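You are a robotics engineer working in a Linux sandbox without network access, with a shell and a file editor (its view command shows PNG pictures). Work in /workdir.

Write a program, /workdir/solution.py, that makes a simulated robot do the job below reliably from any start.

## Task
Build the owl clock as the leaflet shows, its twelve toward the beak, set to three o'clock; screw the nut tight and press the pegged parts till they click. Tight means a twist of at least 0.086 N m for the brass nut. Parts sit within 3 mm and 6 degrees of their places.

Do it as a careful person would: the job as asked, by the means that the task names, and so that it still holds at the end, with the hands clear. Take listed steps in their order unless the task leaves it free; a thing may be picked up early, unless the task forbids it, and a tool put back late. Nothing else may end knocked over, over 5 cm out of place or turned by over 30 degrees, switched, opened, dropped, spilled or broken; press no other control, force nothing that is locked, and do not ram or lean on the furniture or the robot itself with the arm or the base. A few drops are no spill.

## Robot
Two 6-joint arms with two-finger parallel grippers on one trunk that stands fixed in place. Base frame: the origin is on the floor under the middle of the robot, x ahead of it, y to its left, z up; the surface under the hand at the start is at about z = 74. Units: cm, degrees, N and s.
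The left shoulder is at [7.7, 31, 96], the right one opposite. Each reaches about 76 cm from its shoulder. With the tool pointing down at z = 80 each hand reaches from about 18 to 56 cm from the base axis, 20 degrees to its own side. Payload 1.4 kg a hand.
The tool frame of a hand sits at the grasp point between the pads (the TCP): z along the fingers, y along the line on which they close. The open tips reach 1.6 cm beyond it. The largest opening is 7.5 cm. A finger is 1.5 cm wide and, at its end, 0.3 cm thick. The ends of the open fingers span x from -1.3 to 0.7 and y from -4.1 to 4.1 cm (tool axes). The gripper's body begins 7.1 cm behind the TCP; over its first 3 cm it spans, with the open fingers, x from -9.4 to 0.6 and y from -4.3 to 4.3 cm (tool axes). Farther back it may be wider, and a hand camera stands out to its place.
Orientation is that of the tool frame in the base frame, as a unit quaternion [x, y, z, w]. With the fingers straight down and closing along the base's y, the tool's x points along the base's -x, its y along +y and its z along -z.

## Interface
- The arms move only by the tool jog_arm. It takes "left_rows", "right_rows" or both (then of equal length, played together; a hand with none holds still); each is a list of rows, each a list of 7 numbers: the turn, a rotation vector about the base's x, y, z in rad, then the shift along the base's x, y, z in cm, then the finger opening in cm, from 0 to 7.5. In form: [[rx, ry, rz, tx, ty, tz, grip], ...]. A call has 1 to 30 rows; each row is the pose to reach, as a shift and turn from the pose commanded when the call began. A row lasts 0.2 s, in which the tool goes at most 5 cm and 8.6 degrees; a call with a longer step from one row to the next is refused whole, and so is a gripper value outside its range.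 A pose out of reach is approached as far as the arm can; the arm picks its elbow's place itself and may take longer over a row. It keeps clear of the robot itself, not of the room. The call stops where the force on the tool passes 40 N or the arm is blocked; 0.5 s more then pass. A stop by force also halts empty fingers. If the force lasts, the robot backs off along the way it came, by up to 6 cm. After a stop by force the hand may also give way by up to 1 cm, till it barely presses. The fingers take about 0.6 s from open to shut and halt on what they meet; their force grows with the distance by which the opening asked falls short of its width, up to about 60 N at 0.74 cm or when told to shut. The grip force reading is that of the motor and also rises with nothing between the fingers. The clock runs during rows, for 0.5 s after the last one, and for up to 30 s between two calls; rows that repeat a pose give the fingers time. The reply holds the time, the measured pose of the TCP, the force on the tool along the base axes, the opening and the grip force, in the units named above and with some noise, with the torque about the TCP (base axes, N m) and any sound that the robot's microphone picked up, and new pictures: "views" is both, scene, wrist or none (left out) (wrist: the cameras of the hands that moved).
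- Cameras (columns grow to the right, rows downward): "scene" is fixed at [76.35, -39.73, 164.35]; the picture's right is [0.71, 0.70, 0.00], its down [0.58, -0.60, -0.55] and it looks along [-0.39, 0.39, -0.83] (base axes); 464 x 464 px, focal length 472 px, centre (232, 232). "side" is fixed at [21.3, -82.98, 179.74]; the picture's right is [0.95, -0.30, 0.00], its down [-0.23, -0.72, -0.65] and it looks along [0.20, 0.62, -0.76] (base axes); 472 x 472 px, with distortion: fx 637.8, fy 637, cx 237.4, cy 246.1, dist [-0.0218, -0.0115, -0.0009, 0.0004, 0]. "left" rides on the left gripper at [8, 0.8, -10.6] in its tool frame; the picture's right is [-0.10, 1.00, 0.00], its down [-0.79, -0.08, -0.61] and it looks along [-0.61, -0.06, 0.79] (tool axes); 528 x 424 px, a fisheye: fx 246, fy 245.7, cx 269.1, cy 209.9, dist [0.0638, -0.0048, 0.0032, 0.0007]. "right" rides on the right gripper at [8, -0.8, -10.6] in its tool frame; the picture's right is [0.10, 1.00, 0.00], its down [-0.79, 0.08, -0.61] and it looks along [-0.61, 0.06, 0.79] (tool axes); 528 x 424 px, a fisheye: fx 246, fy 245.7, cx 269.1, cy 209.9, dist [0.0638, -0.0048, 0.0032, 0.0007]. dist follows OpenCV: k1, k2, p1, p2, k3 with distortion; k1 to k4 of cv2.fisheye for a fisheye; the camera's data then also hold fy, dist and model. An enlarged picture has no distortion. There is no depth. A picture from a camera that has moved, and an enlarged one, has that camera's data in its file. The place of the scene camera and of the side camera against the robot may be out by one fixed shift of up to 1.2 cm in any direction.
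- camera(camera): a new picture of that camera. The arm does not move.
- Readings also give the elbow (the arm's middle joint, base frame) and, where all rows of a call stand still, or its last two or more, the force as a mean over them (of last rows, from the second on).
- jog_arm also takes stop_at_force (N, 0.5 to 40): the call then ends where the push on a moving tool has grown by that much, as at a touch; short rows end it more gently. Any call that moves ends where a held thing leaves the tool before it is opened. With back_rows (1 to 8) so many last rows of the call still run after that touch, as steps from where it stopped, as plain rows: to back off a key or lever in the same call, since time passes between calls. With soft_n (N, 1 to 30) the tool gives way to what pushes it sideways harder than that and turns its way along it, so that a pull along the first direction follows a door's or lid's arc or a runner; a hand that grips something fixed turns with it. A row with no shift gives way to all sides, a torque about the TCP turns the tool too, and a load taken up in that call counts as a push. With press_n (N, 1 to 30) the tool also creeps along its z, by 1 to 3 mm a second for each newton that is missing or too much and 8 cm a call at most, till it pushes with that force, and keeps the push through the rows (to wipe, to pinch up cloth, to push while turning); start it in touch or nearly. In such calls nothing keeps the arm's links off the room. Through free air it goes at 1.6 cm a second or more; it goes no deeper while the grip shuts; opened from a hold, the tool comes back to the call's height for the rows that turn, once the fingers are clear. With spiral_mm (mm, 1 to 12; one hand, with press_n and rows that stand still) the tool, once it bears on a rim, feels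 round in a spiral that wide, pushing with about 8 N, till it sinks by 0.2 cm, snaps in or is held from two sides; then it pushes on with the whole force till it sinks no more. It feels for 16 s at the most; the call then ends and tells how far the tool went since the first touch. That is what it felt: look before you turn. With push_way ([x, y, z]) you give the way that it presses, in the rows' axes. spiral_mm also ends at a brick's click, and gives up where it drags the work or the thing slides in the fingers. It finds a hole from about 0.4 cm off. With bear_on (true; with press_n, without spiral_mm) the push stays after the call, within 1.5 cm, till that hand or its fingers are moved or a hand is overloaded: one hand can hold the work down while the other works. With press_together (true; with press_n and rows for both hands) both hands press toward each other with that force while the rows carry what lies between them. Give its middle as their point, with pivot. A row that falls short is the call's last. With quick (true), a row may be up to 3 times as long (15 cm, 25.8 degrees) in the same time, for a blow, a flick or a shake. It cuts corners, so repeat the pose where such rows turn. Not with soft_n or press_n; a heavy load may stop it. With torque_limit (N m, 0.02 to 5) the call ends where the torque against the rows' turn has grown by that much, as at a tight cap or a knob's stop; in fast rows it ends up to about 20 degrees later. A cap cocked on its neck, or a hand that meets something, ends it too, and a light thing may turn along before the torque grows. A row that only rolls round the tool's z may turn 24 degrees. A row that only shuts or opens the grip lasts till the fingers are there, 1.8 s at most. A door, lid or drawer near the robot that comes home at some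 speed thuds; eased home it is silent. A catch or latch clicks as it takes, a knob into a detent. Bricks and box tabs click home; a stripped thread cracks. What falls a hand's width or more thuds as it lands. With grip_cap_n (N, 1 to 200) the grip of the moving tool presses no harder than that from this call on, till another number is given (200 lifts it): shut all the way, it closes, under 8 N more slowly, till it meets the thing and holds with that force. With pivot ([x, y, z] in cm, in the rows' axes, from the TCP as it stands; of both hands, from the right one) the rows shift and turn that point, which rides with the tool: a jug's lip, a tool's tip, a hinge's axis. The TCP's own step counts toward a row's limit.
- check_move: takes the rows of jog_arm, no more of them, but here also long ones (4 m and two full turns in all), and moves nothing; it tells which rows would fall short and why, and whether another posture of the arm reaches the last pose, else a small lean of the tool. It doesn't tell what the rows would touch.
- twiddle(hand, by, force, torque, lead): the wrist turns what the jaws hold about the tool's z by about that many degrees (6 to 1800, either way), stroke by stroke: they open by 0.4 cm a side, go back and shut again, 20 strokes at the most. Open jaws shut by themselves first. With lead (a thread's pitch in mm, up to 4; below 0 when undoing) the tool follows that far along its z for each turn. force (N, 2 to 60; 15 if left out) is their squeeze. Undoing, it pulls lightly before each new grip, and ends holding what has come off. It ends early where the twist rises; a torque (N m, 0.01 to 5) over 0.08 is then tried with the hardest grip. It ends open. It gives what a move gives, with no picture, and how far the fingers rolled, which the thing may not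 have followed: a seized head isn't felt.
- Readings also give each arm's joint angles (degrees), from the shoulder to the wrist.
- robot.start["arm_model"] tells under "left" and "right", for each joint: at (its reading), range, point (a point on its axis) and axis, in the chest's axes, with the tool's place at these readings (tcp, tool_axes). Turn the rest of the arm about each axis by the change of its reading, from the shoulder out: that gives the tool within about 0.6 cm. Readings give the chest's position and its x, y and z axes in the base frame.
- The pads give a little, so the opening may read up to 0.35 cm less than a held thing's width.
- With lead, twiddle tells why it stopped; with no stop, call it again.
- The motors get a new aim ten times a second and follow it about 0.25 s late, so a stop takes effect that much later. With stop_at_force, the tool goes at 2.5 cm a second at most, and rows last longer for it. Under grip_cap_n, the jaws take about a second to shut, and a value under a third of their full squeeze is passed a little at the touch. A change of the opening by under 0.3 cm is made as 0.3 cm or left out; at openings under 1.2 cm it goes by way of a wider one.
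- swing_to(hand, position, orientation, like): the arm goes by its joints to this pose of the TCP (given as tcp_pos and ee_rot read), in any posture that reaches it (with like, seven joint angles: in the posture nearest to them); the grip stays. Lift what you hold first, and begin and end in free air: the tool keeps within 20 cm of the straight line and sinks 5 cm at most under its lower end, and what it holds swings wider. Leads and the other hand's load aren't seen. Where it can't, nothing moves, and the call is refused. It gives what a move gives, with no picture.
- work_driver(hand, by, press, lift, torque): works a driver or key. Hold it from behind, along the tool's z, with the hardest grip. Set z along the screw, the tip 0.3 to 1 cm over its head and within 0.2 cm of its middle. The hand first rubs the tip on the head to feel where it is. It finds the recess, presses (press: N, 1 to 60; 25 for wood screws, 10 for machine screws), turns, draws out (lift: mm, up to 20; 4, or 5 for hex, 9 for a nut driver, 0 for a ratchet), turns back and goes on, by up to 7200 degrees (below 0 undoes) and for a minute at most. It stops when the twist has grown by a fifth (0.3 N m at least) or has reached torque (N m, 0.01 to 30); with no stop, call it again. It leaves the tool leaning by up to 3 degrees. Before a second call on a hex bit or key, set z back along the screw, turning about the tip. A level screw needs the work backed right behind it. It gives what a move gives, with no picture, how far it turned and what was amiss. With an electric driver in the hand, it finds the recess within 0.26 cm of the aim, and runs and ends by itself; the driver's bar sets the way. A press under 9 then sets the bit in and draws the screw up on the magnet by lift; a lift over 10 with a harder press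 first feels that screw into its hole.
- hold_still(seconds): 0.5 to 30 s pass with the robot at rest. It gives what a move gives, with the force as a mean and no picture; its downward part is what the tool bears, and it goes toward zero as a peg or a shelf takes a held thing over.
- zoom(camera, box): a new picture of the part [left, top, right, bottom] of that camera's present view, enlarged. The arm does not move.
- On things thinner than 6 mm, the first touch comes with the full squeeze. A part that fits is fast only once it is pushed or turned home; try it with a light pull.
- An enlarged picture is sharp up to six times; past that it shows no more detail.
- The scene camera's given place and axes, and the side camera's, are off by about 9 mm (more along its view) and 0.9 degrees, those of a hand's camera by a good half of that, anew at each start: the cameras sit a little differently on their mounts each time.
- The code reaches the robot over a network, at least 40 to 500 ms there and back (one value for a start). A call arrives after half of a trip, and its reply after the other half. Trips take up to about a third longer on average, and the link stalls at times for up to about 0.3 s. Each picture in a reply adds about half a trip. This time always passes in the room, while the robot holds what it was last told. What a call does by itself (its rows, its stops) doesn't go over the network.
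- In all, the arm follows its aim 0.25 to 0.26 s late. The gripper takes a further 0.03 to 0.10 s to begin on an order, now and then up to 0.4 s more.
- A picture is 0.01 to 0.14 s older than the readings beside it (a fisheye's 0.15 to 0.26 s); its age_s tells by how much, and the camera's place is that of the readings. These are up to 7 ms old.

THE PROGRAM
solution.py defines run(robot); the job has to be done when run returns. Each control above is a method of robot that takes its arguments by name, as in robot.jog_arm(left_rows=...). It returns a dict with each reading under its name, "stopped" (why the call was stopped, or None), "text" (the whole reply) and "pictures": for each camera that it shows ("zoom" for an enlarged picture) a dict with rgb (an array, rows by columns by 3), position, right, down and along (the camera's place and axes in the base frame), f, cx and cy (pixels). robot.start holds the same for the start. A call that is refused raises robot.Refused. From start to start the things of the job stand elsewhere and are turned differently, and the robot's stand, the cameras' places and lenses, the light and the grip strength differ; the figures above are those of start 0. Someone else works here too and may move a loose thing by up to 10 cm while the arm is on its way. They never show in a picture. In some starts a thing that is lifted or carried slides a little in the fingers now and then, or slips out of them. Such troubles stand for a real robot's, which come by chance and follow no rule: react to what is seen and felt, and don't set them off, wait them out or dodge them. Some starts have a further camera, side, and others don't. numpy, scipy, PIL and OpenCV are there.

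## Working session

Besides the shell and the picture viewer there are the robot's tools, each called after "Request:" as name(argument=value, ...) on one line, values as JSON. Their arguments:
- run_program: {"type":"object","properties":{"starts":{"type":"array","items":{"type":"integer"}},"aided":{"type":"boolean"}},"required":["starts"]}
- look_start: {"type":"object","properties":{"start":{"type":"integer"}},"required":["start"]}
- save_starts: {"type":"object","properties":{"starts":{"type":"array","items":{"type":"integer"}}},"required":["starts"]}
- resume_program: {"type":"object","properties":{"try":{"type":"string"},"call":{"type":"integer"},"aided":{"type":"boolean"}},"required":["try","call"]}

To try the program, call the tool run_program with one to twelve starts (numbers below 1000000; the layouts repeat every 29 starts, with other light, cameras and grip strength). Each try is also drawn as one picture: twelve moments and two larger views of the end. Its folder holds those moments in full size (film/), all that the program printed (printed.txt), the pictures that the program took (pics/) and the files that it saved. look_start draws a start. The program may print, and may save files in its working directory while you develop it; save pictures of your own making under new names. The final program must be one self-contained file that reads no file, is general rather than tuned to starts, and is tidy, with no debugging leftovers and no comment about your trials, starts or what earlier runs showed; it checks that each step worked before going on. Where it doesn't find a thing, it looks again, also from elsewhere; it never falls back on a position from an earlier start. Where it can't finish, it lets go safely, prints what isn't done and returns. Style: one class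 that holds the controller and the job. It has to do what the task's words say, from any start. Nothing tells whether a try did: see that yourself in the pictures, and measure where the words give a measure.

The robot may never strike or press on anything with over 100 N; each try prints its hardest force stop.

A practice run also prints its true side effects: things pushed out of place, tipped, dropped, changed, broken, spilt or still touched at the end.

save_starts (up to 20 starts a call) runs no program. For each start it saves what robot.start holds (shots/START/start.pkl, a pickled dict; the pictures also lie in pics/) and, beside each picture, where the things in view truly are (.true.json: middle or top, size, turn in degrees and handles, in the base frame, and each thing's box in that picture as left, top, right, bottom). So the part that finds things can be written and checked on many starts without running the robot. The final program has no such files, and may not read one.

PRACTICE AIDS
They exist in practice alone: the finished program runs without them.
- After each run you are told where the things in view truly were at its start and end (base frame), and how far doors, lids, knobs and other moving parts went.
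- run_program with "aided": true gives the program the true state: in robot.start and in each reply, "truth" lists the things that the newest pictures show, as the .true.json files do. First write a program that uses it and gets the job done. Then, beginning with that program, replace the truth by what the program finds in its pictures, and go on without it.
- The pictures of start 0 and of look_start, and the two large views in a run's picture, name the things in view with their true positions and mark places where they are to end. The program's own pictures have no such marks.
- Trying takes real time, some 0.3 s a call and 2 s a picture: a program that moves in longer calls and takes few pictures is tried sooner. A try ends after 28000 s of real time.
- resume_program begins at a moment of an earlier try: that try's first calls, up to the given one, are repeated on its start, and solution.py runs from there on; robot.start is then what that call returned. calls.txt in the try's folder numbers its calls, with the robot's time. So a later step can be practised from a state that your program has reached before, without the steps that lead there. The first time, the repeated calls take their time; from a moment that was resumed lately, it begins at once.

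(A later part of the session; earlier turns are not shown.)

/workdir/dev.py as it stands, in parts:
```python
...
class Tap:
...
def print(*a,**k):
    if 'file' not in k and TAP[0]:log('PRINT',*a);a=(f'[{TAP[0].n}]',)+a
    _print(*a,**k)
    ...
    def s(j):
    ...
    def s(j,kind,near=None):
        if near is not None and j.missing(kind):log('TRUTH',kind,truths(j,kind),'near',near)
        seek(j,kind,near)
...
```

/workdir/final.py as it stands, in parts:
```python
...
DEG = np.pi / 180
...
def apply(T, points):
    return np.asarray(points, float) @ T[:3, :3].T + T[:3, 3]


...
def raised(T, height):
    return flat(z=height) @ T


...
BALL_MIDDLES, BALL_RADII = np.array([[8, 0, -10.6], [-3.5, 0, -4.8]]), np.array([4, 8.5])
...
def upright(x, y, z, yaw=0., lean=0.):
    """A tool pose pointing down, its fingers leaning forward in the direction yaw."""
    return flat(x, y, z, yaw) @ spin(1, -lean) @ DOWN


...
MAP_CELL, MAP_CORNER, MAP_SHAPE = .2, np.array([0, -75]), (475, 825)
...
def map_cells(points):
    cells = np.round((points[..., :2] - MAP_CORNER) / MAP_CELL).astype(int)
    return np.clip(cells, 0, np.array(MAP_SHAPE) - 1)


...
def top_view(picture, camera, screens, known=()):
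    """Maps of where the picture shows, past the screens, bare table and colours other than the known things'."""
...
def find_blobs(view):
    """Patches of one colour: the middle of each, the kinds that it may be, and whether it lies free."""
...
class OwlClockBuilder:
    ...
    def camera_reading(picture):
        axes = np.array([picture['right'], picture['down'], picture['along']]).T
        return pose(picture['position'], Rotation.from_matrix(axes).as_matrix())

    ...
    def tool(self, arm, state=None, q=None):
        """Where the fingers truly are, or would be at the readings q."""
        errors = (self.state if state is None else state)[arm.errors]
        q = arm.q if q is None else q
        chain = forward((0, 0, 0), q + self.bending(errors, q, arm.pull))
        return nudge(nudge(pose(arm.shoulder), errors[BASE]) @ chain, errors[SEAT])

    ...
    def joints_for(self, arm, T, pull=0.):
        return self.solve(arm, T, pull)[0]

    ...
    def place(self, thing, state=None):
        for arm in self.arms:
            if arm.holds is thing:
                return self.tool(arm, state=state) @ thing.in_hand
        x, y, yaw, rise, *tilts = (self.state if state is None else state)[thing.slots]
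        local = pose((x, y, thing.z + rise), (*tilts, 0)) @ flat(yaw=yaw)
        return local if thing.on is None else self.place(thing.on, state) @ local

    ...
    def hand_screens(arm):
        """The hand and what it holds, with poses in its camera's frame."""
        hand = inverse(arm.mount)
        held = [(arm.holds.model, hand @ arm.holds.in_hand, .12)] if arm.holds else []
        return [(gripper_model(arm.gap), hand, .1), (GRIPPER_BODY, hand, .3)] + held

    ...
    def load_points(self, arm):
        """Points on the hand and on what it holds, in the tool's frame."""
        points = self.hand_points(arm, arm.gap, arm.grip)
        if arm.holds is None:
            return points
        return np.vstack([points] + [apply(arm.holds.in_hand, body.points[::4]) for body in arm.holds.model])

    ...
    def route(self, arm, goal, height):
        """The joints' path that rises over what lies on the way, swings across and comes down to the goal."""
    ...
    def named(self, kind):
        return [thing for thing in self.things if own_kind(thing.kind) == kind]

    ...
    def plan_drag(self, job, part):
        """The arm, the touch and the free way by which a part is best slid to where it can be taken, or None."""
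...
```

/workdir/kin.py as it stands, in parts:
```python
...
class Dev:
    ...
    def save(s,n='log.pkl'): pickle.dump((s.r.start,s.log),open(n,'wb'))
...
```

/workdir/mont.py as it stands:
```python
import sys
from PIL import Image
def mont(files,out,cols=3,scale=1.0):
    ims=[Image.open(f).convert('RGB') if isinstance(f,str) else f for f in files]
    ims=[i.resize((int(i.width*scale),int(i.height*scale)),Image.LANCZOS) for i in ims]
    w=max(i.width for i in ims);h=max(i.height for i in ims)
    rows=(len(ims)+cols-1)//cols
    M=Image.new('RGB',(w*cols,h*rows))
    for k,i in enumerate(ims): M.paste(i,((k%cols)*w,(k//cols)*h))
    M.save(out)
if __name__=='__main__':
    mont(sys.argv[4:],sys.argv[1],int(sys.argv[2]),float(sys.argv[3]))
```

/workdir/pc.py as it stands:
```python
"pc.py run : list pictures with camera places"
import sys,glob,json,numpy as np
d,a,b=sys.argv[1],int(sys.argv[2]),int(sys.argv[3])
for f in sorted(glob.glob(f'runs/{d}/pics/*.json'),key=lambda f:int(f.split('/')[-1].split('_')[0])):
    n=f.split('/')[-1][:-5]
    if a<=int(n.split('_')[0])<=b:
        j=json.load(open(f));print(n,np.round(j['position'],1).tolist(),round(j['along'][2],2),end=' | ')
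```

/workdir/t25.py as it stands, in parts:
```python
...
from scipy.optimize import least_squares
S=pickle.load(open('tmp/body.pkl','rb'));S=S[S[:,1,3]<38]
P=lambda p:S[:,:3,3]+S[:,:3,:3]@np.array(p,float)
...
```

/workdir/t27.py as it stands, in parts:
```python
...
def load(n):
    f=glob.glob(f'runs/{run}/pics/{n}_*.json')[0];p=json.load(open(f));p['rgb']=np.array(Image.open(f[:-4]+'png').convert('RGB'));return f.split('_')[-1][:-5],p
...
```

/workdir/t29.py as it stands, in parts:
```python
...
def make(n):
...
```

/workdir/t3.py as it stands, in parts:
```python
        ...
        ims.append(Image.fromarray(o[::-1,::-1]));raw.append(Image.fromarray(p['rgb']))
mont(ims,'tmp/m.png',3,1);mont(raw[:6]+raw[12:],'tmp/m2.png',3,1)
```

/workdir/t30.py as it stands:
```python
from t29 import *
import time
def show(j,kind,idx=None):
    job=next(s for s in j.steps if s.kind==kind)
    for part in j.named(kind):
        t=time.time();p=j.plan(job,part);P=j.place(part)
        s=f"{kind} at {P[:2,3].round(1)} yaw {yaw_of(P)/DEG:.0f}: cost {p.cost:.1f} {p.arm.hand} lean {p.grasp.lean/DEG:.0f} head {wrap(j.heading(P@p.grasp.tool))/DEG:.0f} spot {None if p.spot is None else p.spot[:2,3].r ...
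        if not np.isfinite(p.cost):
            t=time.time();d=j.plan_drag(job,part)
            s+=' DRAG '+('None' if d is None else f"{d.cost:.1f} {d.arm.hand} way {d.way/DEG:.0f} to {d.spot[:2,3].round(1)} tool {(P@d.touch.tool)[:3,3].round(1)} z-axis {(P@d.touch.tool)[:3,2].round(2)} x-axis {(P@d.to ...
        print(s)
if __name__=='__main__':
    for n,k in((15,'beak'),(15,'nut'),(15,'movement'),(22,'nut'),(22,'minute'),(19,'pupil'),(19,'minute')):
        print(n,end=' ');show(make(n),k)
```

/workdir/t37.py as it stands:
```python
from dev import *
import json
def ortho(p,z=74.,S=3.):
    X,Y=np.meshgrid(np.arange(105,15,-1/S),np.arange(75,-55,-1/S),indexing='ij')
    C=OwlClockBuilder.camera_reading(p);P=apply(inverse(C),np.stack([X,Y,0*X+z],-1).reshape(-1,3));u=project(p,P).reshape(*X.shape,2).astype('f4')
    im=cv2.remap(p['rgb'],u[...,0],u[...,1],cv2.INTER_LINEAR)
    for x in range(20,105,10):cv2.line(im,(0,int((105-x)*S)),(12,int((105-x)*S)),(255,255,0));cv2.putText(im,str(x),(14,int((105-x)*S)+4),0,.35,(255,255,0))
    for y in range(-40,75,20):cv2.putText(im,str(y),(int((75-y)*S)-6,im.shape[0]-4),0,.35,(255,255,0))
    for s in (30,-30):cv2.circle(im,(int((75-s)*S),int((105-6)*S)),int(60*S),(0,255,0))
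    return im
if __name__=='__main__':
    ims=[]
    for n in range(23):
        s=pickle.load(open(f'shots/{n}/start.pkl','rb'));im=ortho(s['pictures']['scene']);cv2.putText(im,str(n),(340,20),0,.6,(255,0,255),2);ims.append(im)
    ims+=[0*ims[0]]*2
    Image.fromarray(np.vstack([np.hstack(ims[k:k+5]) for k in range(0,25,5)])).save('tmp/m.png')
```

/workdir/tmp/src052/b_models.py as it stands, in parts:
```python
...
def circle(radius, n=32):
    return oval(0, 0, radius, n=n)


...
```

View /workdir/tmp/m.png

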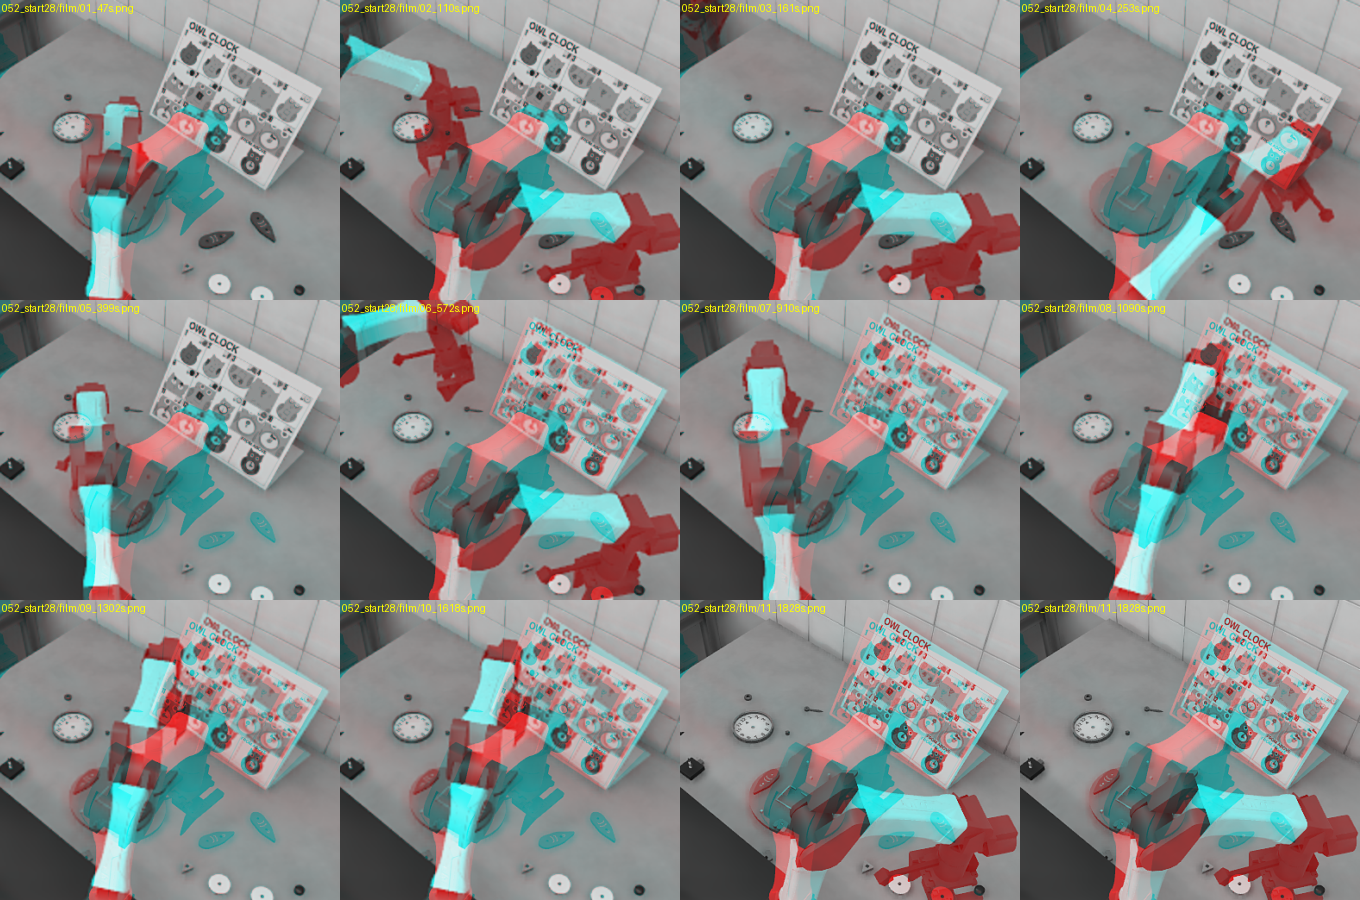

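View /workdir/runs/052_start23/film.png

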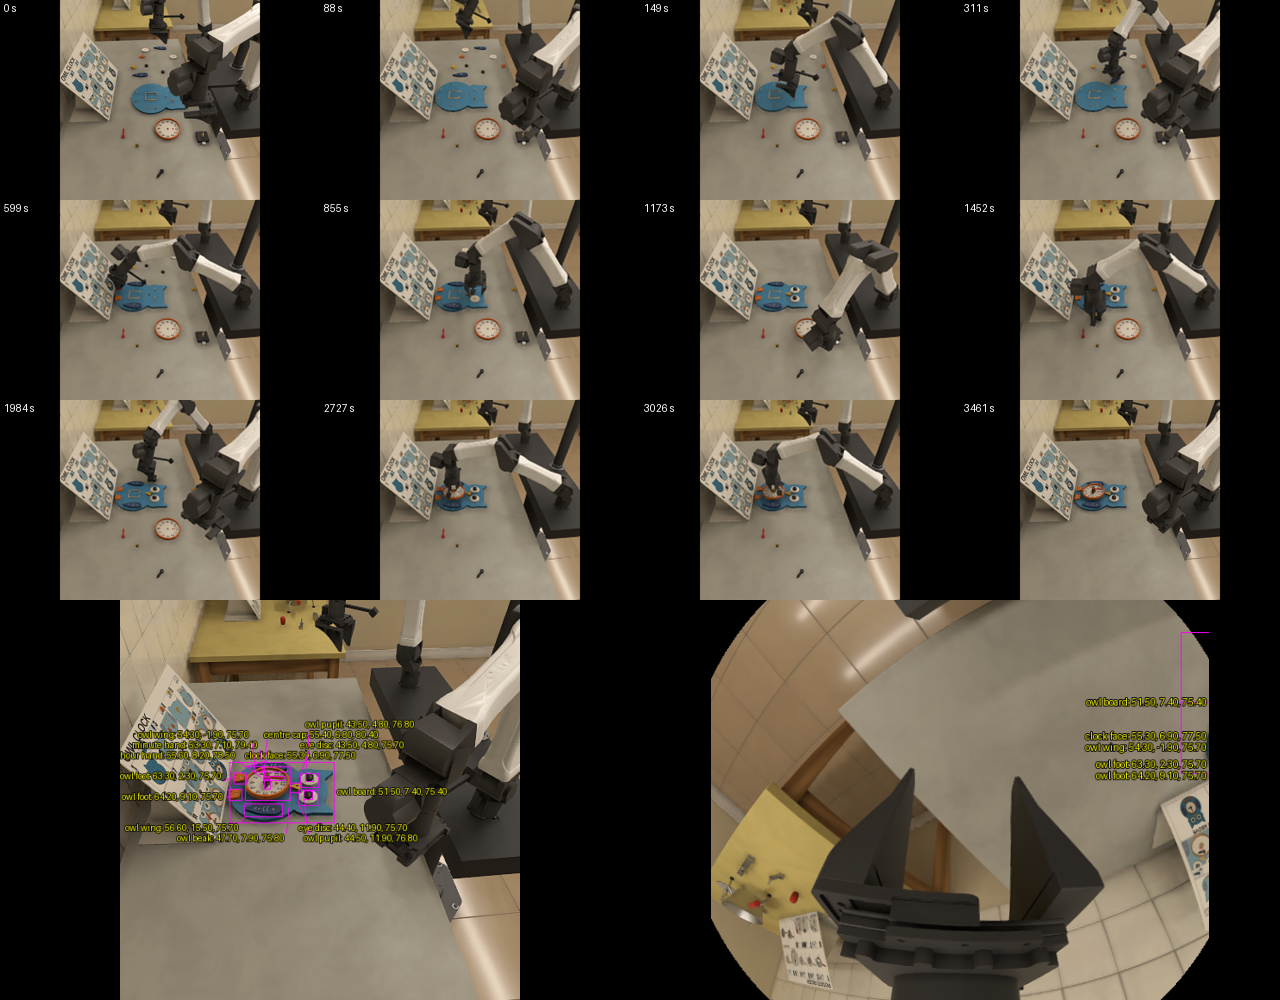

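```bash
cd /workdir && python pc.py 052_start28 285 345; echo; cat > t40.py <<'EOF'
from t30 import *
from t37 import ortho
j=make(28);s=pickle.load(open('shots/28/start.pkl','rb'));S=5.;im=ortho(s['pictures']['scene'],S=S)
def px(p):return (int((75-p[1])*S),int((105-p[0])*S))
job=j.steps[2];part=min(j.named('foot'),key=lambda p:j.place(p)[0,3]);d=j.plan_drag(job,part);arm=d.arm
arm.q=j.joints_for(arm,upright(27,45,94,35*DEG));arm.gap=arm.grip=0
path=j.route(arm,raised(j.place(part)@d.touch.tool,5),0.)
for q in path[::3]:
    T=j.tool(arm,q=q);W=apply(T,j.load_points(arm));k=W[:,0].argmax();cv2.circle(im,px(W[k]),2,(255,0,0),-1);cv2.circle(im,px(T[:3,3]),2,(0,0,255),-1);print(T[:3,3].round(1),W[k].round(1))
Image.fromarray(im).save('tmp/m2.png')
B=pickle.load(open('tmp/body.pkl','rb'))
for top in (-10.5,-11.5,-12.5,-13.5):
    balls=(B[:,None,:3,3]+BALL_MIDDLES@np.swapaxes(B[:,:3,:3],-1,-2)-[6,30,96])[...,::2]
    dd=(np.linalg.norm(np.maximum(balls-[9,top],0),axis=-1)-BALL_RADII);r=dd.min(-1)
    print(top,len(r),np.percentile(r,[0,5,25,50,75,95,100]).round(2),[np.percentile(r[dd.argmin(1)==k],[5,50,95]).round(2) for k in (0,1)])
EOF
python t40.py; grep -n "GRIPPER_FRONT\|GRIPPER_BODY\|FINGER_" src/b_models.py
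```

```text
290_right [30.3, -13.7, 89.3] -0.68 | 291_zoom [30.3, -13.7, 89.3] -0.68 | 297_zoom [71.4, 26.0, 83.2] -0.13 | 300_left [43.8, 20.8, 100.7] -0.61 | 301_zoom [43.8, 20.8, 100.7] -0.61 | 303_left [45.9, 15.0, 100.6] -0.44 | 304_zoom [45.9, 15.0, 100.6] -0.44 | 307_left [48.0, 25.1, 98.0] -0.56 | 308_zoom [47.9, 25.1, 98.0] -0.56 | 310_left [24.9, 40.0, 105.4] -0.87 | 312_left [35.8, 26.0, 101.9] -0.43 | 313_zoom [35.9, 26.0, 101.9] -0.43 | 316_left [36.3, 42.2, 102.5] -0.38 | 318_left [17.2, 42.3, 106.3] -0.5 | 320_left [23.7, 23.6, 105.6] -0.48 | 325_right [24.2, -21.2, 105.1] -0.85 | 327_right [35.8, -6.6, 102.1] -0.38 | 328_zoom [35.8, -6.5, 102.1] -0.38 | 329_zoom [35.8, -6.4, 102.2] -0.38 | 332_right [40.4, -11.3, 100.6] -0.59 | 333_zoom [40.4, -11.3, 100.7] -0.59 | 334_zoom [40.5, -11.3, 100.7] -0.59 | 340_zoom [70.6, 22.1, 86.5] -0.04 | 342_left [42.8, 18.8, 100.7] -0.62 | 343_zoom [42.8, 18.7, 100.7] -0.62 | 344_zoom [42.8, 18.6, 100.6] -0.61 | 
[18.  16.8 85.8] [28.9 17.7 94.8]
[19.5 15.9 85.6] [30.7 16.3 94.2]
[20.8 14.9 85.5] [32.3 14.7 93.7]
[21.9 13.7 85.3] [33.7 12.9 93.1]
[23.  12.4 85.2] [35.  11.  92.5]
[23.9 11.  85. ] [36.   8.9 92. ]
[24.7  9.5 84.9] [36.9  6.7 91.4]
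[25.3  7.9 84.7] [37.5  4.3 90.8]
[25.7  6.2 84.6] [37.9  1.9 90.2]
[25.9  4.4 84.4] [38.  -0.6 89.6]
[25.9  2.7 84.3] [38.   7.9 89.5]
[25.8  0.9 84.1] [38.4  5.3 88.9]
[25.4 -0.9 84. ] [38.4  2.7 88.2]
[24.9 -2.7 83.8] [38.3  0.  87.6]
[24.2 -4.4 83.7] [37.8 -2.6 87. ]
[23.3 -6.1 83.5] [37.1 -5.1 86.3]
[22.2 -7.7 83.4] [36.2 -7.7 85.6]
[21.  -9.1 83.2] [ 35.  -10.1  85. ]
-10.5 631 [-8.5  -2.85 -1.31 -0.37  0.12  0.77  1.94] [array([-3.44, -0.57,  0.58]), array([-2.35, -0.28,  1.  ])]
-11.5 631 [-7.94 -2.4  -0.98 -0.23  0.18  0.86  2.53] [array([-2.88, -0.43,  0.63]), array([-2.22, -0.13,  0.98])]
-12.5 631 [-6.94 -2.19 -0.61 -0.09  0.35  0.94  3.09] [array([-2.62, -0.22,  0.67]), array([-1.83, -0.01,  1.02])]
-13.5 631 [-5.94 -1.77 -0.27  0.16  0.6   1.26  3.61] [array([-2.06,  0.09,  1.09]), array([-1.63,  0.19,  1.31])]
105:FINGER_POINTS = thinned(np.vstack([body.points[body.points[:, 2] > -5] for body in gripper_model(0)[2:]]), .35)
106:FINGER_BACKS = np.array([(x, y, z) for y in (0, .7, 1.4, 2.1) for x, z in ((-5.5, -3.6), (-6.8, -4.8), (-8.1, -5.9))])
107:GRIPPER_FRONT = np.array([(x, y * width, z) for y in np.linspace(-1, 1, 9) for x in (-9.4, -4.4, .6)
109:GRIPPER_BODY = [solid('dark', stack(box(-4.4, 0, 5, 5), -25, -7.1), pitch=9)]
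```

```bash
cd /workdir && python pc.py 052_start23 600 1000 | tr '|' '\n' | awk '{printf "%s%s%s%s ",$1,$2,$3,$4} END{print ""}' | cut -c1-7000
```

```text
600_zoom[44.0,9.0,87.2] 616_zoom[49.4,6.7,92.4] 617_left[49.6,6.7,92.8] 622_zoom[37.4,1.4,87.8] 627_zoom[37.3,1.7,87.6] 629_left[32.4,4.8,100.7] 630_zoom[32.4,4.8,100.7] 632_zoom[36.9,1.8,89.8] 634_zoom[37.2,1.4,85.7] 638_zoom[36.8,1.8,84.1] 640_zoom[36.9,2.1,85.3] 642_left[44.3,9.1,88.1] 643_zoom[44.3,9.1,88.1] 646_left[44.1,9.3,86.3] 647_zoom[44.1,9.3,86.3] 662_zoom[50.0,6.5,92.5] 663_left[49.0,6.9,91.0] 668_zoom[54.3,34.2,87.2] 673_zoom[54.0,34.6,86.9] 675_left[37.8,26.4,100.4] 676_zoom[37.8,26.4,100.4] 679_zoom[54.0,35.8,88.2] 681_zoom[54.8,35.5,84.4] 686_zoom[54.5,35.6,83.2] 688_zoom[54.4,35.6,84.4] 690_left[43.2,9.1,87.1] 691_zoom[43.2,9.1,87.1] 693_left[43.1,9.1,85.4] 694_zoom[43.1,9.1,85.4] 710_zoom[43.2,9.0,84.8] 711_left[43.2,9.0,84.8] 713_zoom[54.1,35.3,86.0] 719_zoom[54.1,35.2,86.1] 721_left[37.8,26.3,100.5] 722_zoom[37.8,26.3,100.5] 724_zoom[53.9,35.0,89.9] 726_zoom[54.4,34.8,85.9] 731_zoom[54.1,34.8,84.4] 733_zoom[54.0,34.8,85.4] 735_left[44.4,9.0,87.7] 736_zoom[44.4,9.0,87.7] 738_left[44.1,8.8,86.4] 739_zoom[44.1,8.8,86.4] 744_left[44.2,8.9,86.6] 745_zoom[44.2,8.9,86.6] 760_zoom[44.2,8.9,86.1] 761_left[44.2,8.9,86.1] 763_zoom[54.4,34.0,87.8] 768_zoom[54.3,34.4,87.6] 770_left[38.1,26.4,100.6] 771_zoom[38.1,26.4,100.6] 773_zoom[53.6,16.0,93.3] 775_zoom[53.6,15.9,89.3] 781_zoom[53.8,16.0,88.0] 783_zoom[53.8,16.0,89.2] 785_zoom[53.2,15.9,90.2] 791_zoom[53.0,15.6,89.8] 794_zoom[54.0,32.2,92.1] 796_zoom[54.4,32.0,88.0] 800_zoom[54.1,32.0,86.8] 802_zoom[54.0,32.0,87.8] 804_zoom[53.8,32.3,88.4] 809_zoom[53.8,32.1,88.8] 812_zoom[53.1,14.2,91.8] 814_zoom[53.2,14.1,87.9] 817_zoom[53.0,14.1,86.7] 819_zoom[53.0,14.1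,87.7] 821_zoom[53.0,14.2,88.0] 827_zoom[53.3,14.2,88.8] 830_zoom[54.2,33.7,91.0] 832_zoom[54.6,33.5,87.0] 837_zoom[54.2,33.5,85.6] 839_zoom[54.0,33.6,86.6] 841_zoom[43.9,22.7,88.0] 846_zoom[43.7,22.6,88.0] 848_zoom[42.0,22.2,87.7] 850_zoom[42.2,21.9,84.1] 853_zoom[41.9,21.9,83.1] 855_zoom[41.6,22.0,84.3] 857_left[43.5,9.0,87.0] 858_zoom[43.5,9.0,86.9] 861_left[43.3,9.1,85.4] 862_zoom[43.3,9.1,85.4] 876_zoom[50.2,5.9,90.3] 877_left[50.2,6.0,90.2] 882_zoom[38.7,2.1,86.1] 887_zoom[38.7,2.6,85.8] 889_left[34.5,4.7,100.6] 890_zoom[34.4,4.7,100.6] 895_zoom[52.0,-11.1,92.5] 897_zoom[52.3,-11.4,88.7] 905_zoom[52.1,-11.6,87.5] 907_zoom[51.9,-11.5,88.6] 909_zoom[49.7,-11.6,89.3] 914_zoom[49.8,-11.9,89.8] 917_zoom[38.0,-0.5,91.7] 919_zoom[38.3,-0.5,87.9] 922_zoom[38.1,-0.6,86.8] 924_zoom[38.1,-0.6,88.1] 926_zoom[36.2,-2.8,88.9] 931_zoom[36.0,-2.6,89.1] 933_zoom[35.1,-1.8,90.7] 935_zoom[35.6,-2.0,86.8] 940_zoom[35.0,-1.9,85.9] 942_zoom[34.8,-1.9,87.1] 944_zoom[34.0,-5.1,88.0] 950_zoom[33.9,-5.1,88.1] 952_zoom[32.8,-4.7,89.4] 954_zoom[33.5,-4.9,85.7] 958_zoom[33.3,-5.0,84.6] 960_zoom[33.1,-5.0,85.9] 962_zoom[33.0,-5.2,86.5] 967_zoom[33.0,-5.1,86.8] 969_zoom[32.0,-4.8,87.8] 971_zoom[32.4,-4.7,84.0] 975_zoom[32.2,-4.9,83.1] 977_zoom[32.2,-5.0,84.5] 979_zoom[33.2,-1.1,84.9] 984_zoom[33.0,-1.0,85.3] 988_zoom[32.7,-0.2,86.9] 991_zoom[32.9,-0.5,82.8] 994_zoom[32.6,-0.3,81.7] 996_zoom[32.6,0.1,83.1] 998_zoom[31.2,-4.1,84.3]  
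```

```bash
cd /workdir && P=runs/052_start28/pics; python mont.py tmp/m.png 4 .75 $P/297_zoom.png $P/300_left.png $P/301_zoom.png $P/304_zoom.png $P/308_zoom.png $P/313_zoom.png $P/328_zoom.png $P/329_zoom.png $P/333_zoom.png $P/334_zoom.png $P/325_right.png $P/340_zoom.png; python pc.py 052_start28 0 150
```

```text
000_left [22.6, 39.5, 106.2] -0.8 | 000_scene [-21.1, -62.3, 189.9] -0.81 | 000_side [43.8, 76.5, 189.6] -0.82 | 000_right [23.2, -25.2, 105.9] -0.79 | 007_right [22.6, -4.4, 105.7] -0.51 | 009_zoom [22.7, -4.4, 105.7] -0.5 | 011_zoom [22.7, -4.3, 105.6] -0.5 | 013_right [22.7, -4.3, 105.6] -0.5 | 016_right [30.8, -11.7, 98.6] -0.6 | 018_right [31.7, -3.8, 95.4] -0.75 | 021_right [40.5, -12.4, 95.8] -0.78 | 024_right [29.3, -11.6, 91.6] -0.35 | 027_right [44.0, -7.3, 95.2] -0.8 | 031_right [31.4, 3.0, 94.6] -0.77 | 034_right [29.5, -13.4, 90.2] -0.65 | 036_right [17.0, -23.1, 105.7] -0.49 | 037_zoom [17.0, -23.1, 105.7] -0.49 | 038_zoom [17.0, -23.1, 105.8] -0.49 | 040_zoom [17.0, -23.1, 105.8] -0.49 | 041_zoom [17.0, -23.1, 105.8] -0.49 | 042_zoom [17.0, -23.1, 105.8] -0.49 | 043_zoom [17.0, -23.1, 105.8] -0.49 | 046_right [36.1, -23.2, 102.4] -0.35 | 047_zoom [36.1, -23.2, 102.4] -0.35 | 048_zoom [36.2, -23.2, 102.4] -0.35 | 049_zoom [36.2, -23.2, 102.4] -0.35 | 055_left [22.6, 24.6, 105.8] -0.5 | 058_zoom [22.6, 24.5, 105.8] -0.5 | 060_zoom [22.6, 24.5, 105.8] -0.5 | 062_left [22.6, 24.5, 105.8] -0.5 | 065_left [30.8, 8.5, 98.5] -0.62 | 067_left [39.9, 8.3, 95.8] -0.77 | 070_left [31.5, -0.6, 95.8] -0.77 | 072_left [29.2, 9.7, 91.3] -0.39 | 075_left [32.9, -4.7, 94.9] -0.79 | 079_left [44.0, 6.9, 94.7] -0.78 | 082_left [27.0, 9.3, 90.3] -0.67 | 084_left [17.2, 42.3, 106.0] -0.52 | 085_zoom [17.1, 42.3, 106.1] -0.52 | 086_zoom [17.1, 42.3, 106.1] -0.52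 | 088_zoom [17.2, 42.3, 106.1] -0.52 | 089_zoom [17.2, 42.4, 106.1] -0.52 | 090_zoom [17.2, 42.4, 106.1] -0.52 | 093_left [36.3, 42.2, 102.4] -0.38 | 094_zoom [36.3, 42.2, 102.4] -0.38 | 096_left [24.9, 40.1, 105.4] -0.88 | 097_zoom [24.9, 40.1, 105.4] -0.88 | 100_left [36.2, 25.9, 101.9] -0.42 | 101_zoom [36.2, 25.9, 101.9] -0.42 | 104_left [36.2, 42.1, 102.4] -0.38 | 106_left [17.0, 42.3, 106.4] -0.5 | 107_zoom [17.0, 42.4, 106.4] -0.5 | 110_left [23.7, 23.8, 105.5] -0.48 | 114_right [24.4, -21.2, 105.2] -0.86 | 115_zoom [24.4, -21.2, 105.2] -0.86 | 118_right [35.9, -6.7, 102.0] -0.38 | 120_right [35.9, -23.1, 102.4] -0.35 | 123_right [16.8, -23.1, 105.8] -0.49 | 125_right [23.3, -4.5, 105.6] -0.44 | 127_right [24.5, 2.6, 101.8] -0.45 | 130_right [18.8, -15.9, 101.9] -0.49 | 132_right [37.8, -15.9, 98.3] -0.35 | 133_zoom [37.8, -15.9, 98.3] -0.35 | 134_zoom [38.0, -16.0, 98.4] -0.35 | 138_zoom [54.8, -44.1, 90.8] -0.71 | 140_zoom [55.1, -44.3, 87.2] -0.71 | 145_zoom [55.0, -44.3, 85.5] -0.71 | 148_zoom [55.0, -44.3, 86.9] -0.71 | 150_right [28.4, -11.3, 88.5] -0.66 | 
```

View /workdir/tmp/m.png

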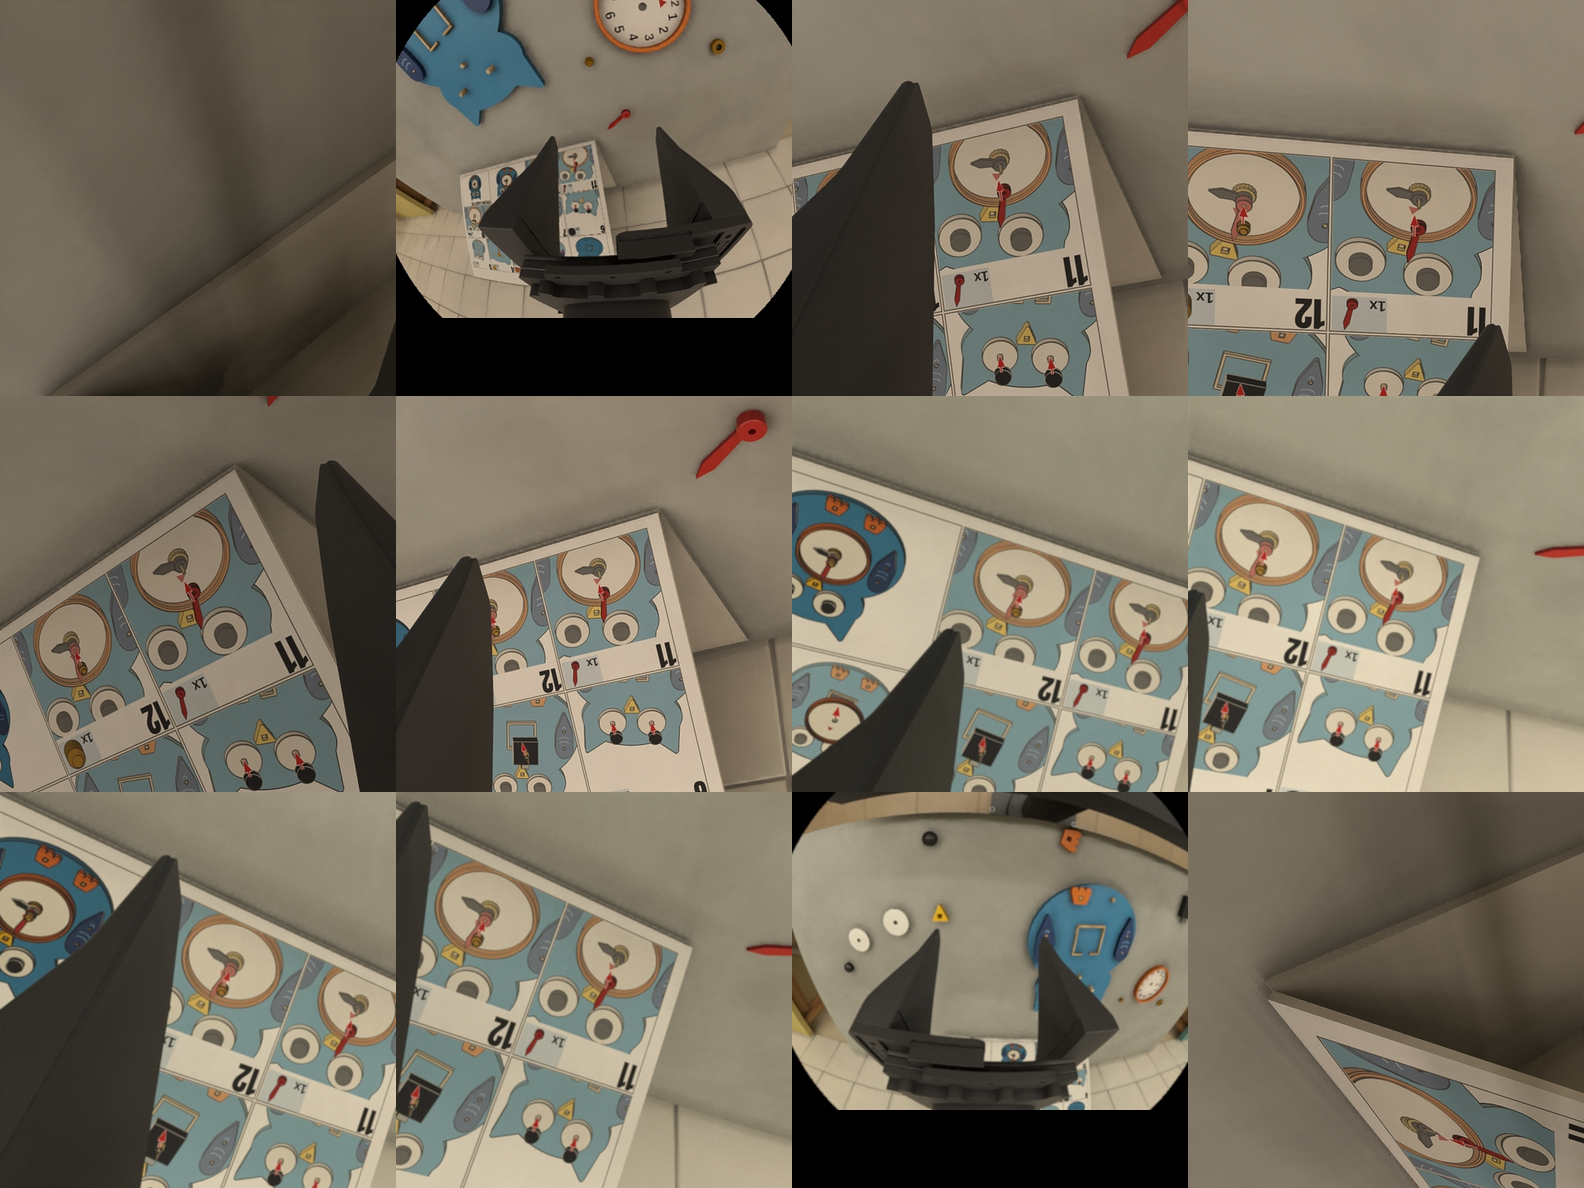

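```bash
cd /workdir && sed -n 195,334p src/c_pictures.py; cat dev.py | head -80
```

```text
        merit = np.zeros(len(shifts))
        for index in np.unique(edges.body):
            own, tint = edges.body == index, model[index].tint
            drop = contrast(tint, *(sample(tones[tint], pixels[:, own] + side * normal[own]) for side in (-1, 1)))
            merit += np.clip(drop / .3, -.7, 1).sum(1) / len(own)
        if merit.max() > best[0]:
            best = merit.max(), pose(guess[:3, :3] @ shifts[merit.argmax()]) @ T
    return best[1]


def tab_marks(picture, T, screens):
    """For each quarter turn of the movement at T, how sharp the picture is where its tab would be.

    The shiny tab may take on the table's colour. Only on the far side can it also lack a bright edge.
    """
    body, tab, *shaft = MODELS['movement']
    light = tone('any', picture['smooth'])
    size = picture['f'] / np.linalg.norm(T[:3, 3])
    sharp = np.abs(cv2.GaussianBlur(light, (0, 0), .025 * size) - cv2.GaussianBlur(light, (0, 0), .06 * size))
    sharp = cv2.dilate(sharp, np.ones((int(.25 * size) + 1,) * 2))
    marks = np.zeros(4)
    for quarter in range(4):
        turned = T @ flat(yaw=quarter * np.pi / 2)
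        points = apply(turned, visible_edges(picture, [tab], turned).points)
        for model, place, margin in [([body, *shaft], T, 0), *screens]:
            back = inverse(place)
            for other in model:
                points = points[~hidden_by(other, back[:3, 3], apply(back, points), .3 + margin, True)]
        if len(points) > 3:
            marks[quarter] = np.percentile(sample(sharp, project(picture, points)[None]), 80)
        eye = inverse(turned)[:3, 3]
        if eye[1] < -abs(eye[0]) or len(points) <= 3:
            marks[quarter] = max(marks[quarter], .02)
    return marks


# ------------------------------------------------------------------ the table seen from above

MAP_CELL, MAP_CORNER, MAP_SHAPE = .2, np.array([0, -75]), (475, 825)
MAP_POINTS = np.dstack([*np.indices(MAP_SHAPE) * MAP_CELL, np.zeros(MAP_SHAPE)]) + [*MAP_CORNER, TABLE + .5]
# Each part's colour, and the area in square cm that it takes up in a slanting view.
LOOKS = dict(wing=('navy', 27), foot=('warm', 12), beak=('warm', 8.5), eye=('white', 20), pupil=('dark', 6.2),
             movement=('dark', 33), face=('warm', 135), nut=('warm', 5.4), hour=('dark', 5.2), minute=('warm', 6.4),
             cap=('warm', 2.2))
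TINT_COLOURS = dict(brass='warm', red='warm', any='white')


def map_cells(points):
    cells = np.round((points[..., :2] - MAP_CORNER) / MAP_CELL).astype(int)
    return np.clip(cells, 0, np.array(MAP_SHAPE) - 1)


def sighted(eye, point, z):
    """Where a part that rests at a height lies, if a map of the table shows it at a point."""
    return (point + (eye - point) * (z - TABLE) / (eye[2] - point[2]))[:2]


def grown(mask, width):
    size = 2 * int(round(width / MAP_CELL)) + 1
    return cv2.dilate(mask, cv2.getStructuringElement(cv2.MORPH_ELLIPSE, (size, size)))


def covered(picture, screens, colour=None):
    """The pixels that the screens take up, or their solids of one colour."""
    mask = np.zeros(picture['rgb'].shape[:2], 'u1')
    for model, place, _ in screens:
        for body in model:
            points = apply(place, np.vstack([body.points, body.corners]))
            points = points[points[:, 2] > .5]
            if len(points) > 2 and colour in (None, TINT_COLOURS.get(body.tint, body.tint)):
                cv2.fillConvexPoly(mask, cv2.convexHull(project(picture, points).astype('i4')), 255)
    return cv2.dilate(mask, np.ones((7, 7)))


def top_view(picture, camera, screens, known=()):
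    """Maps of where the picture shows, past the screens, bare table and colours other than the known things'."""
    points = apply(inverse(camera), MAP_POINTS)
    pixels = project(picture, points)
    clear = inside(picture, points) & (sample(covered(picture, screens), pixels) == 0)
    clear &= np.linalg.norm(points, axis=2) < 64
    shown = clear & (sample(covered(picture, known), pixels) == 0)
    colours = sample(picture['smooth'], pixels) + 5
    grey = shown & (np.ptp(colours, axis=2) < .3 * colours.max(2)) & (np.abs(MAP_POINTS[..., 0] - 48) < 20)
    table = usual = np.median(colours[grey], axis=0) if grey.any() else np.full(3, 150.)
    for limit in (.25, .15, .1):
        ratio = colours / table
        bare = (shown & (np.abs(ratio.mean(2) - 1) < limit) & (np.ptp(ratio, axis=2) < .1)).astype('f4')[::5, ::5, None]
        total = cv2.GaussianBlur(np.dstack([colours[::5, ::5] * bare, bare]), (0, 0), 4) + 1e-3 * np.r_[usual, 1]
        table = cv2.resize(total[..., :3] / total[..., 3:], MAP_SHAPE[::-1])
    r, g, b = np.moveaxis(colours / table - 1, -1, 0)
    ground = dict(shown=shown, bare=(np.abs(g) < .2) & (np.abs(r - b) < .13), blue=(b - r > .35) & (g > -.33))
    parts = dict(navy=(b - r > .14) & (g < -.33), dark=(g < -.36) & (np.abs(r - b) < .14),
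                 white=np.minimum(r, b) > .21, warm=r - b > .2)
    return ({name: (mask & shown).astype('u1') for name, mask in ground.items()}
            | {name: (mask & clear & (sample(covered(picture, known, name), pixels) == 0)).astype('u1')
               for name, mask in parts.items()})


def find_board(view):
    """The level pose at which the board, less dial and eyes, covers most blue and least bare table, or None."""
    gain = ((view['blue'] | view['navy']).astype('f4') - view['bare'])[::2, ::2]
    shapes = [(plate.corners, 1.) for plate in MODELS['board'][:4]]
    shapes += [(stack(oval(*disc), 0), 0.) for disc in ((0, 0, 6.5), (3.6, 11.5, 2.8), (-3.6, 11.5, 2.8))]
    best = 70 / (2 * MAP_CELL) ** 2, None
    for yaw in np.arange(0, 360, 4) * DEG:
        outline = np.zeros((105, 105), 'f4')
        for corners, weight in shapes:
            cells = apply(flat(yaw=yaw), corners)[:, 1::-1] / (2 * MAP_CELL) + 52.5
            cv2.fillConvexPoly(outline, cv2.convexHull(cells.astype('i4')), weight)
        _, merit, _, (column, row) = cv2.minMaxLoc(cv2.filter2D(gain, -1, outline, borderType=cv2.BORDER_CONSTANT))
        if merit > best[0]:
            best = merit, flat(*MAP_POINTS[2 * row, 2 * column, :2], TABLE, yaw)
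    return best[1]


def find_blobs(view):
    """Patches of one colour: the middle of each, the kinds that it may be, and whether it lies free."""
    ground = view['bare'] | view['blue']
    blobs = []
    for colour in ('navy', 'dark', 'white', 'warm'):
        closed = cv2.morphologyEx(view[colour], cv2.MORPH_CLOSE, np.ones((3, 3)))
        for contour in cv2.findContours(closed, cv2.RETR_LIST, cv2.CHAIN_APPROX_NONE)[0]:
            area = (len(contour) / 2 - cv2.contourArea(contour, True)) * MAP_CELL ** 2
            hull = cv2.convexHull(contour)
            if colour == 'warm' and area > 4 and cv2.contourArea(hull) * MAP_CELL ** 2 > 60:
                contour, area = hull, cv2.contourArea(hull) * MAP_CELL ** 2  # the face's ring may show broken
            kinds = [kind for kind, (own, usual) in LOOKS.items() if own == colour and .3 < area / usual < 2.2]
            if not kinds:
                continue
            low, high = np.maximum(contour.min(0)[0] - 8, 0), contour.max(0)[0] + 9
            window = slice(low[1], high[1]), slice(low[0], high[0])
            patch = cv2.drawContours(np.zeros_like(ground[window]), [contour - low], 0, 1, cv2.FILLED)
            ring = grown(patch, 1.4) > grown(patch, .7)
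            shown = view['shown'][window][ring]
            free = (shown.mean() > .6 and ground[window][ring].sum() > .7 * shown.sum()
                    and view['shown'][window][patch > 0].mean() > .6)
            blobs.append(Record(middle=MAP_POINTS[window][patch > 0].mean(0), kinds=kinds, area=area, free=free))
    return blobs


"""development wrapper: concatenates src/*.py, logs calls and fits"""
import re,glob,os,pickle,sys,time
import numpy as np
from PIL import Image
np.set_printoptions(precision=3,suppress=True,linewidth=170)
def source(): return ''.join(open(f).read() for f in sorted(glob.glob('/workdir/src/*.py')))
import linecache
_s=source();linecache.cache['owl']=(len(_s),None,_s.splitlines(True),'owl')
exec(compile(_s,'owl','exec'),globals())
NAMES={'owl wing':'wing','owl foot':'foot','owl beak':'beak','eye disc':'eye','owl pupil':'pupil','clock movement':'movement','clock face':'face','brass nut':'nut','centre cap':'cap','hour hand':'hour','minute hand':'minute','owl board':'board'}
MID=dict(wing=-.8,foot=-.35,beak=-.5,movement=.7,hour=1.38,minute=2.17,board=3.95)
def truepose(t):
    k=NAMES[t['name']];return flat(t['centre'][0],t['centre'][1],t['foot_top_z'][0],(t['yaw']-(90 if k=='hour' else 0))*DEG)@flat(0,-MID.get(k,0))
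def six(T): return np.r_[T[:3,3],turn_of(T)/DEG].round(2)
def drawfit(picture,fit,crop=True,size=400):
    im=picture['rgb'].copy();u=project(picture,apply(fit.pose,fit.edges.points));k=1.
    if crop and len(u):
        c=(u.max(0)+u.min(0))/2;s=max(40,np.ptp(u,axis=0).max()/2*1.25+10);k=size/(2*s)
        im=cv2.warpAffine(im,np.array([[k,0,-(c[0]-s)*k+(k-1)/2],[0,k,-(c[1]-s)*k+(k-1)/2]]),(size,size),flags=cv2.INTER_CUBIC);u=(u-c+s)*k
    for p,g in zip(u,fit.good):cv2.circle(im,(int(p[0]),int(p[1])),1,(0,255,0) if g else (255,0,255),-1)
    return im
class Tap:
    """counts calls; keeps last truth"""
    def __init__(s,r):s._r=r;s.start=r.start;s.Refused=r.Refused;s.n=0;s.truth=r.start.get('truth');s.log=[];s.drop=None
    def __getattr__(s,name):
        def f(**k):
            if name=='jog_arm' and s.drop:
                s.drop[0]-=1
                if s.drop[0]==0:
                    rows=k.get('left_rows') or k['right_rows'];i=int(s.drop[1]*(len(rows)-1));rows+=[list(rows[-1]) for _ in range(min(30-len(rows),max(0,i+8-len(rows))))]
                    for row in rows[i:i+4]:row[6]=min(7.5,s.drop[2]+1.5)
                    log('DROP at row',i,'of',len(rows));s.drop=None
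            r=getattr(s._r,name)(**k);s.n+=1
            if r.get('truth'):s.truth=r['truth']
            odd=[l for l in r.get('text','').splitlines() if not re.match(r'(time_s|(left|right)_[a-z_ ]+|stops so far|chest \w+):|(left|right) joints allow',l)]
            if name in('zoom','camera'):odd=[l for l in odd if 'heard' in l]
            if odd or r.get('stopped'):log('   ',name,r.get('stopped'),'|',' / '.join(odd)[:400])
            s.log.append((name,k,{a:b for a,b in r.items() if a!='pictures'}))
            return r
        return f
    def __getstate__(s):return {}
    def __setstate__(s,d):pass
BEST={};SCORES=[];FITS=[None];SAVE=[True];TAP=[None]
_fit=fit_edges
def fit_edges(picture,model,*a,**k):
    f=_fit(picture,model,*a,**k);FITS[0]=f;SCORES.append((round(float(f.score),2),int(f.count)))
    if SAVE[0] and TAP[0]:
        kind=next((n for n,m in MODELS.items() if m is model),'shaft' if model is SHAFT_ABOVE_FACE else next((n+'_seat' for n,m in MODELS.items() if m[0] is model[0]),'fingers'));os.makedirs('fits',exist_ok=True)
        name=f'fits/{TAP[0].n:04d}_{kind.replace(" ","-")}'
        if f.score>=BEST.get(name,0):
            BEST[name]=f.score;Image.fromarray(drawfit(picture,f)).save(name+'.jpg',quality=88)
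            if kind!='board' or f.score<.6:
                ok,png=cv2.imencode('.png',picture['rgb']);pickle.dump(({x:png if x=='rgb' else y for x,y in picture.items() if x!='smooth'},kind,(a[0],a[1],None,*a[3:]),k),open(name+'.pk2','wb'))
    return f
def tap(robot):TAP[0]=Tap(robot);return TAP[0]
def checkpoint(job,name):
    d={k:v for k,v in vars(job).items() if k not in('robot','reply')};pickle.dump((d,job.robot.start,job.robot.n),open(name+'.pkl','wb'));log('CHECKPOINT',name)
def restore(cls,robot,path):
    d,start,n=pickle.load(open(path,'rb'));job=cls.__new__(cls);vars(job).update(d);job.robot=tap(robot);job.reply=robot.start;job.robot.start=start;job.robot.n=n
    for t in job.things:t.model=SHAFT_ABOVE_FACE if t.kind=='movement' and job.named('face')[0].done else MODELS[t.kind]
    return job
def log(*a):
    with open('log.txt','a') as f:print(f'[{TAP[0].n if TAP[0] else 0}]',*[np.round(x,2) if isinstance(x,(np.ndarray,float,np.floating)) else x for x in a],file=f if TAP[0] else None)
def rel(j,kind):
    "true pose of the named things in the true board frame"
    T=[t for t in j.robot.truth or [] if t['name']=='owl board']
    if not T:return None
    B=inverse(truepose(T[0]));return [(six(B@truepose(t))[[0,1,2,5]].tolist(),t['tilt']) for t in j.robot.truth if NAMES.get(t['name'])==kind and np.linalg.norm((B@truepose(t))[:2,3])<13]
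def force(j,arm):return np.array(j.reply.get(arm.hand+'_mean force') or j.reply[arm.hand+'_contact_force'])
UNITS=np.array([1,1,1,DEG,DEG,DEG])
def note(*a):
    with open('notes.txt','a') as f:print(f'[{TAP[0].n if TAP[0] else 0}]',*[np.round(x,2) if isinstance(x,(np.ndarray,float,np.floating)) else x for x in a],file=f)

_print=print
def print(*a,**k):
    if 'file' not in k and TAP[0]:log('PRINT',*a);a=(f'[{TAP[0].n}]',)+a
    _print(*a,**k)
def instrument(j):
    "checkpoints and comparisons with the truth"
    C=OwlClockBuilder;install,survey=C.install,C.survey
```

```bash
cd /workdir && cat > t41.py <<'EOF'
"offline: top views and blobs of saved wide pictures (camera as read, no calibration): t41.py run pics..."
from t30 import *
def load(run,name):
    p=json.load(open(f'runs/{run}/pics/{name}.json'));p['rgb']=np.array(Image.open(f'runs/{run}/pics/{name}.png').convert('RGB'));p['smooth']=cv2.GaussianBlur(p['rgb'].astype('f4'),(0,0),.7);return p
def render(v,blobs):
    im=np.zeros(MAP_SHAPE+(3,),'u1');im[v['shown']>0]=60
    for k,c in dict(bare=(150,150,150),blue=(60,140,220),navy=(0,0,160),dark=(0,90,0),white=(255,255,255),warm=(255,120,0)).items():im[v[k]>0]=c
    for b in blobs:
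        c=map_cells(b.middle);cv2.circle(im,(int(c[1]),int(c[0])),14,(0,255,0) if b.free else (255,0,255),1)
    return im[::-1,::-1]
if __name__=='__main__':
    run=sys.argv[1];j=make(int(run.split('start')[1])%29);ims=[]
    for name in sys.argv[2:]:
        p=load(run,name);arm=j.arms[name.endswith('right')];cam=j.camera_reading(p)
        v=top_view(p,cam,j.hand_screens(arm));B=find_blobs(v);ims.append(np.hstack([render(v,B)[:,130:],np.array(Image.fromarray(p['rgb']).resize((591,475)))]))
        print(name,[(b.middle[:2].round(0).tolist(),round(b.area,1),b.kinds,bool(b.free)) for b in B if b.middle[0]<27])
    Image.fromarray(np.vstack(ims)).save('tmp/m.png')
EOF
python t41.py 052_start28 114_right 123_right 132_right; P=runs/052_start28/pics; python mont.py tmp/m2.png 4 .7 $P/101_zoom.png $P/107_zoom.png $P/115_zoom.png $P/133_zoom.png $P/134_zoom.png $P/097_zoom.png $P/094_zoom.png $P/049_zoom.png
```

```text
114_right [([24.0, -31.0], 5.5, ['pupil', 'hour'], True), ([26.0, 25.0], 14.4, ['movement'], False), ([18.0, 6.0], 22.6, ['movement'], False), ([17.0, -57.0], 68.7, ['movement'], False), ([21.0, -9.0], 11.6, ['foot', 'beak', 'nut', 'minute'], False), ([18.0, -41.0], 116.5, ['face'], False), ([16.0, 6.0], 78.2, ['face'], False)]
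123_right [([26.0, -62.0], 62.8, ['movement'], False), ([18.0, 5.0], 37.4, ['movement'], False), ([22.0, -8.0], 6.2, ['foot', 'beak', 'nut', 'minute'], False), ([18.0, 1.0], 2.7, ['beak', 'nut', 'minute', 'cap'], False)]
132_right []
```

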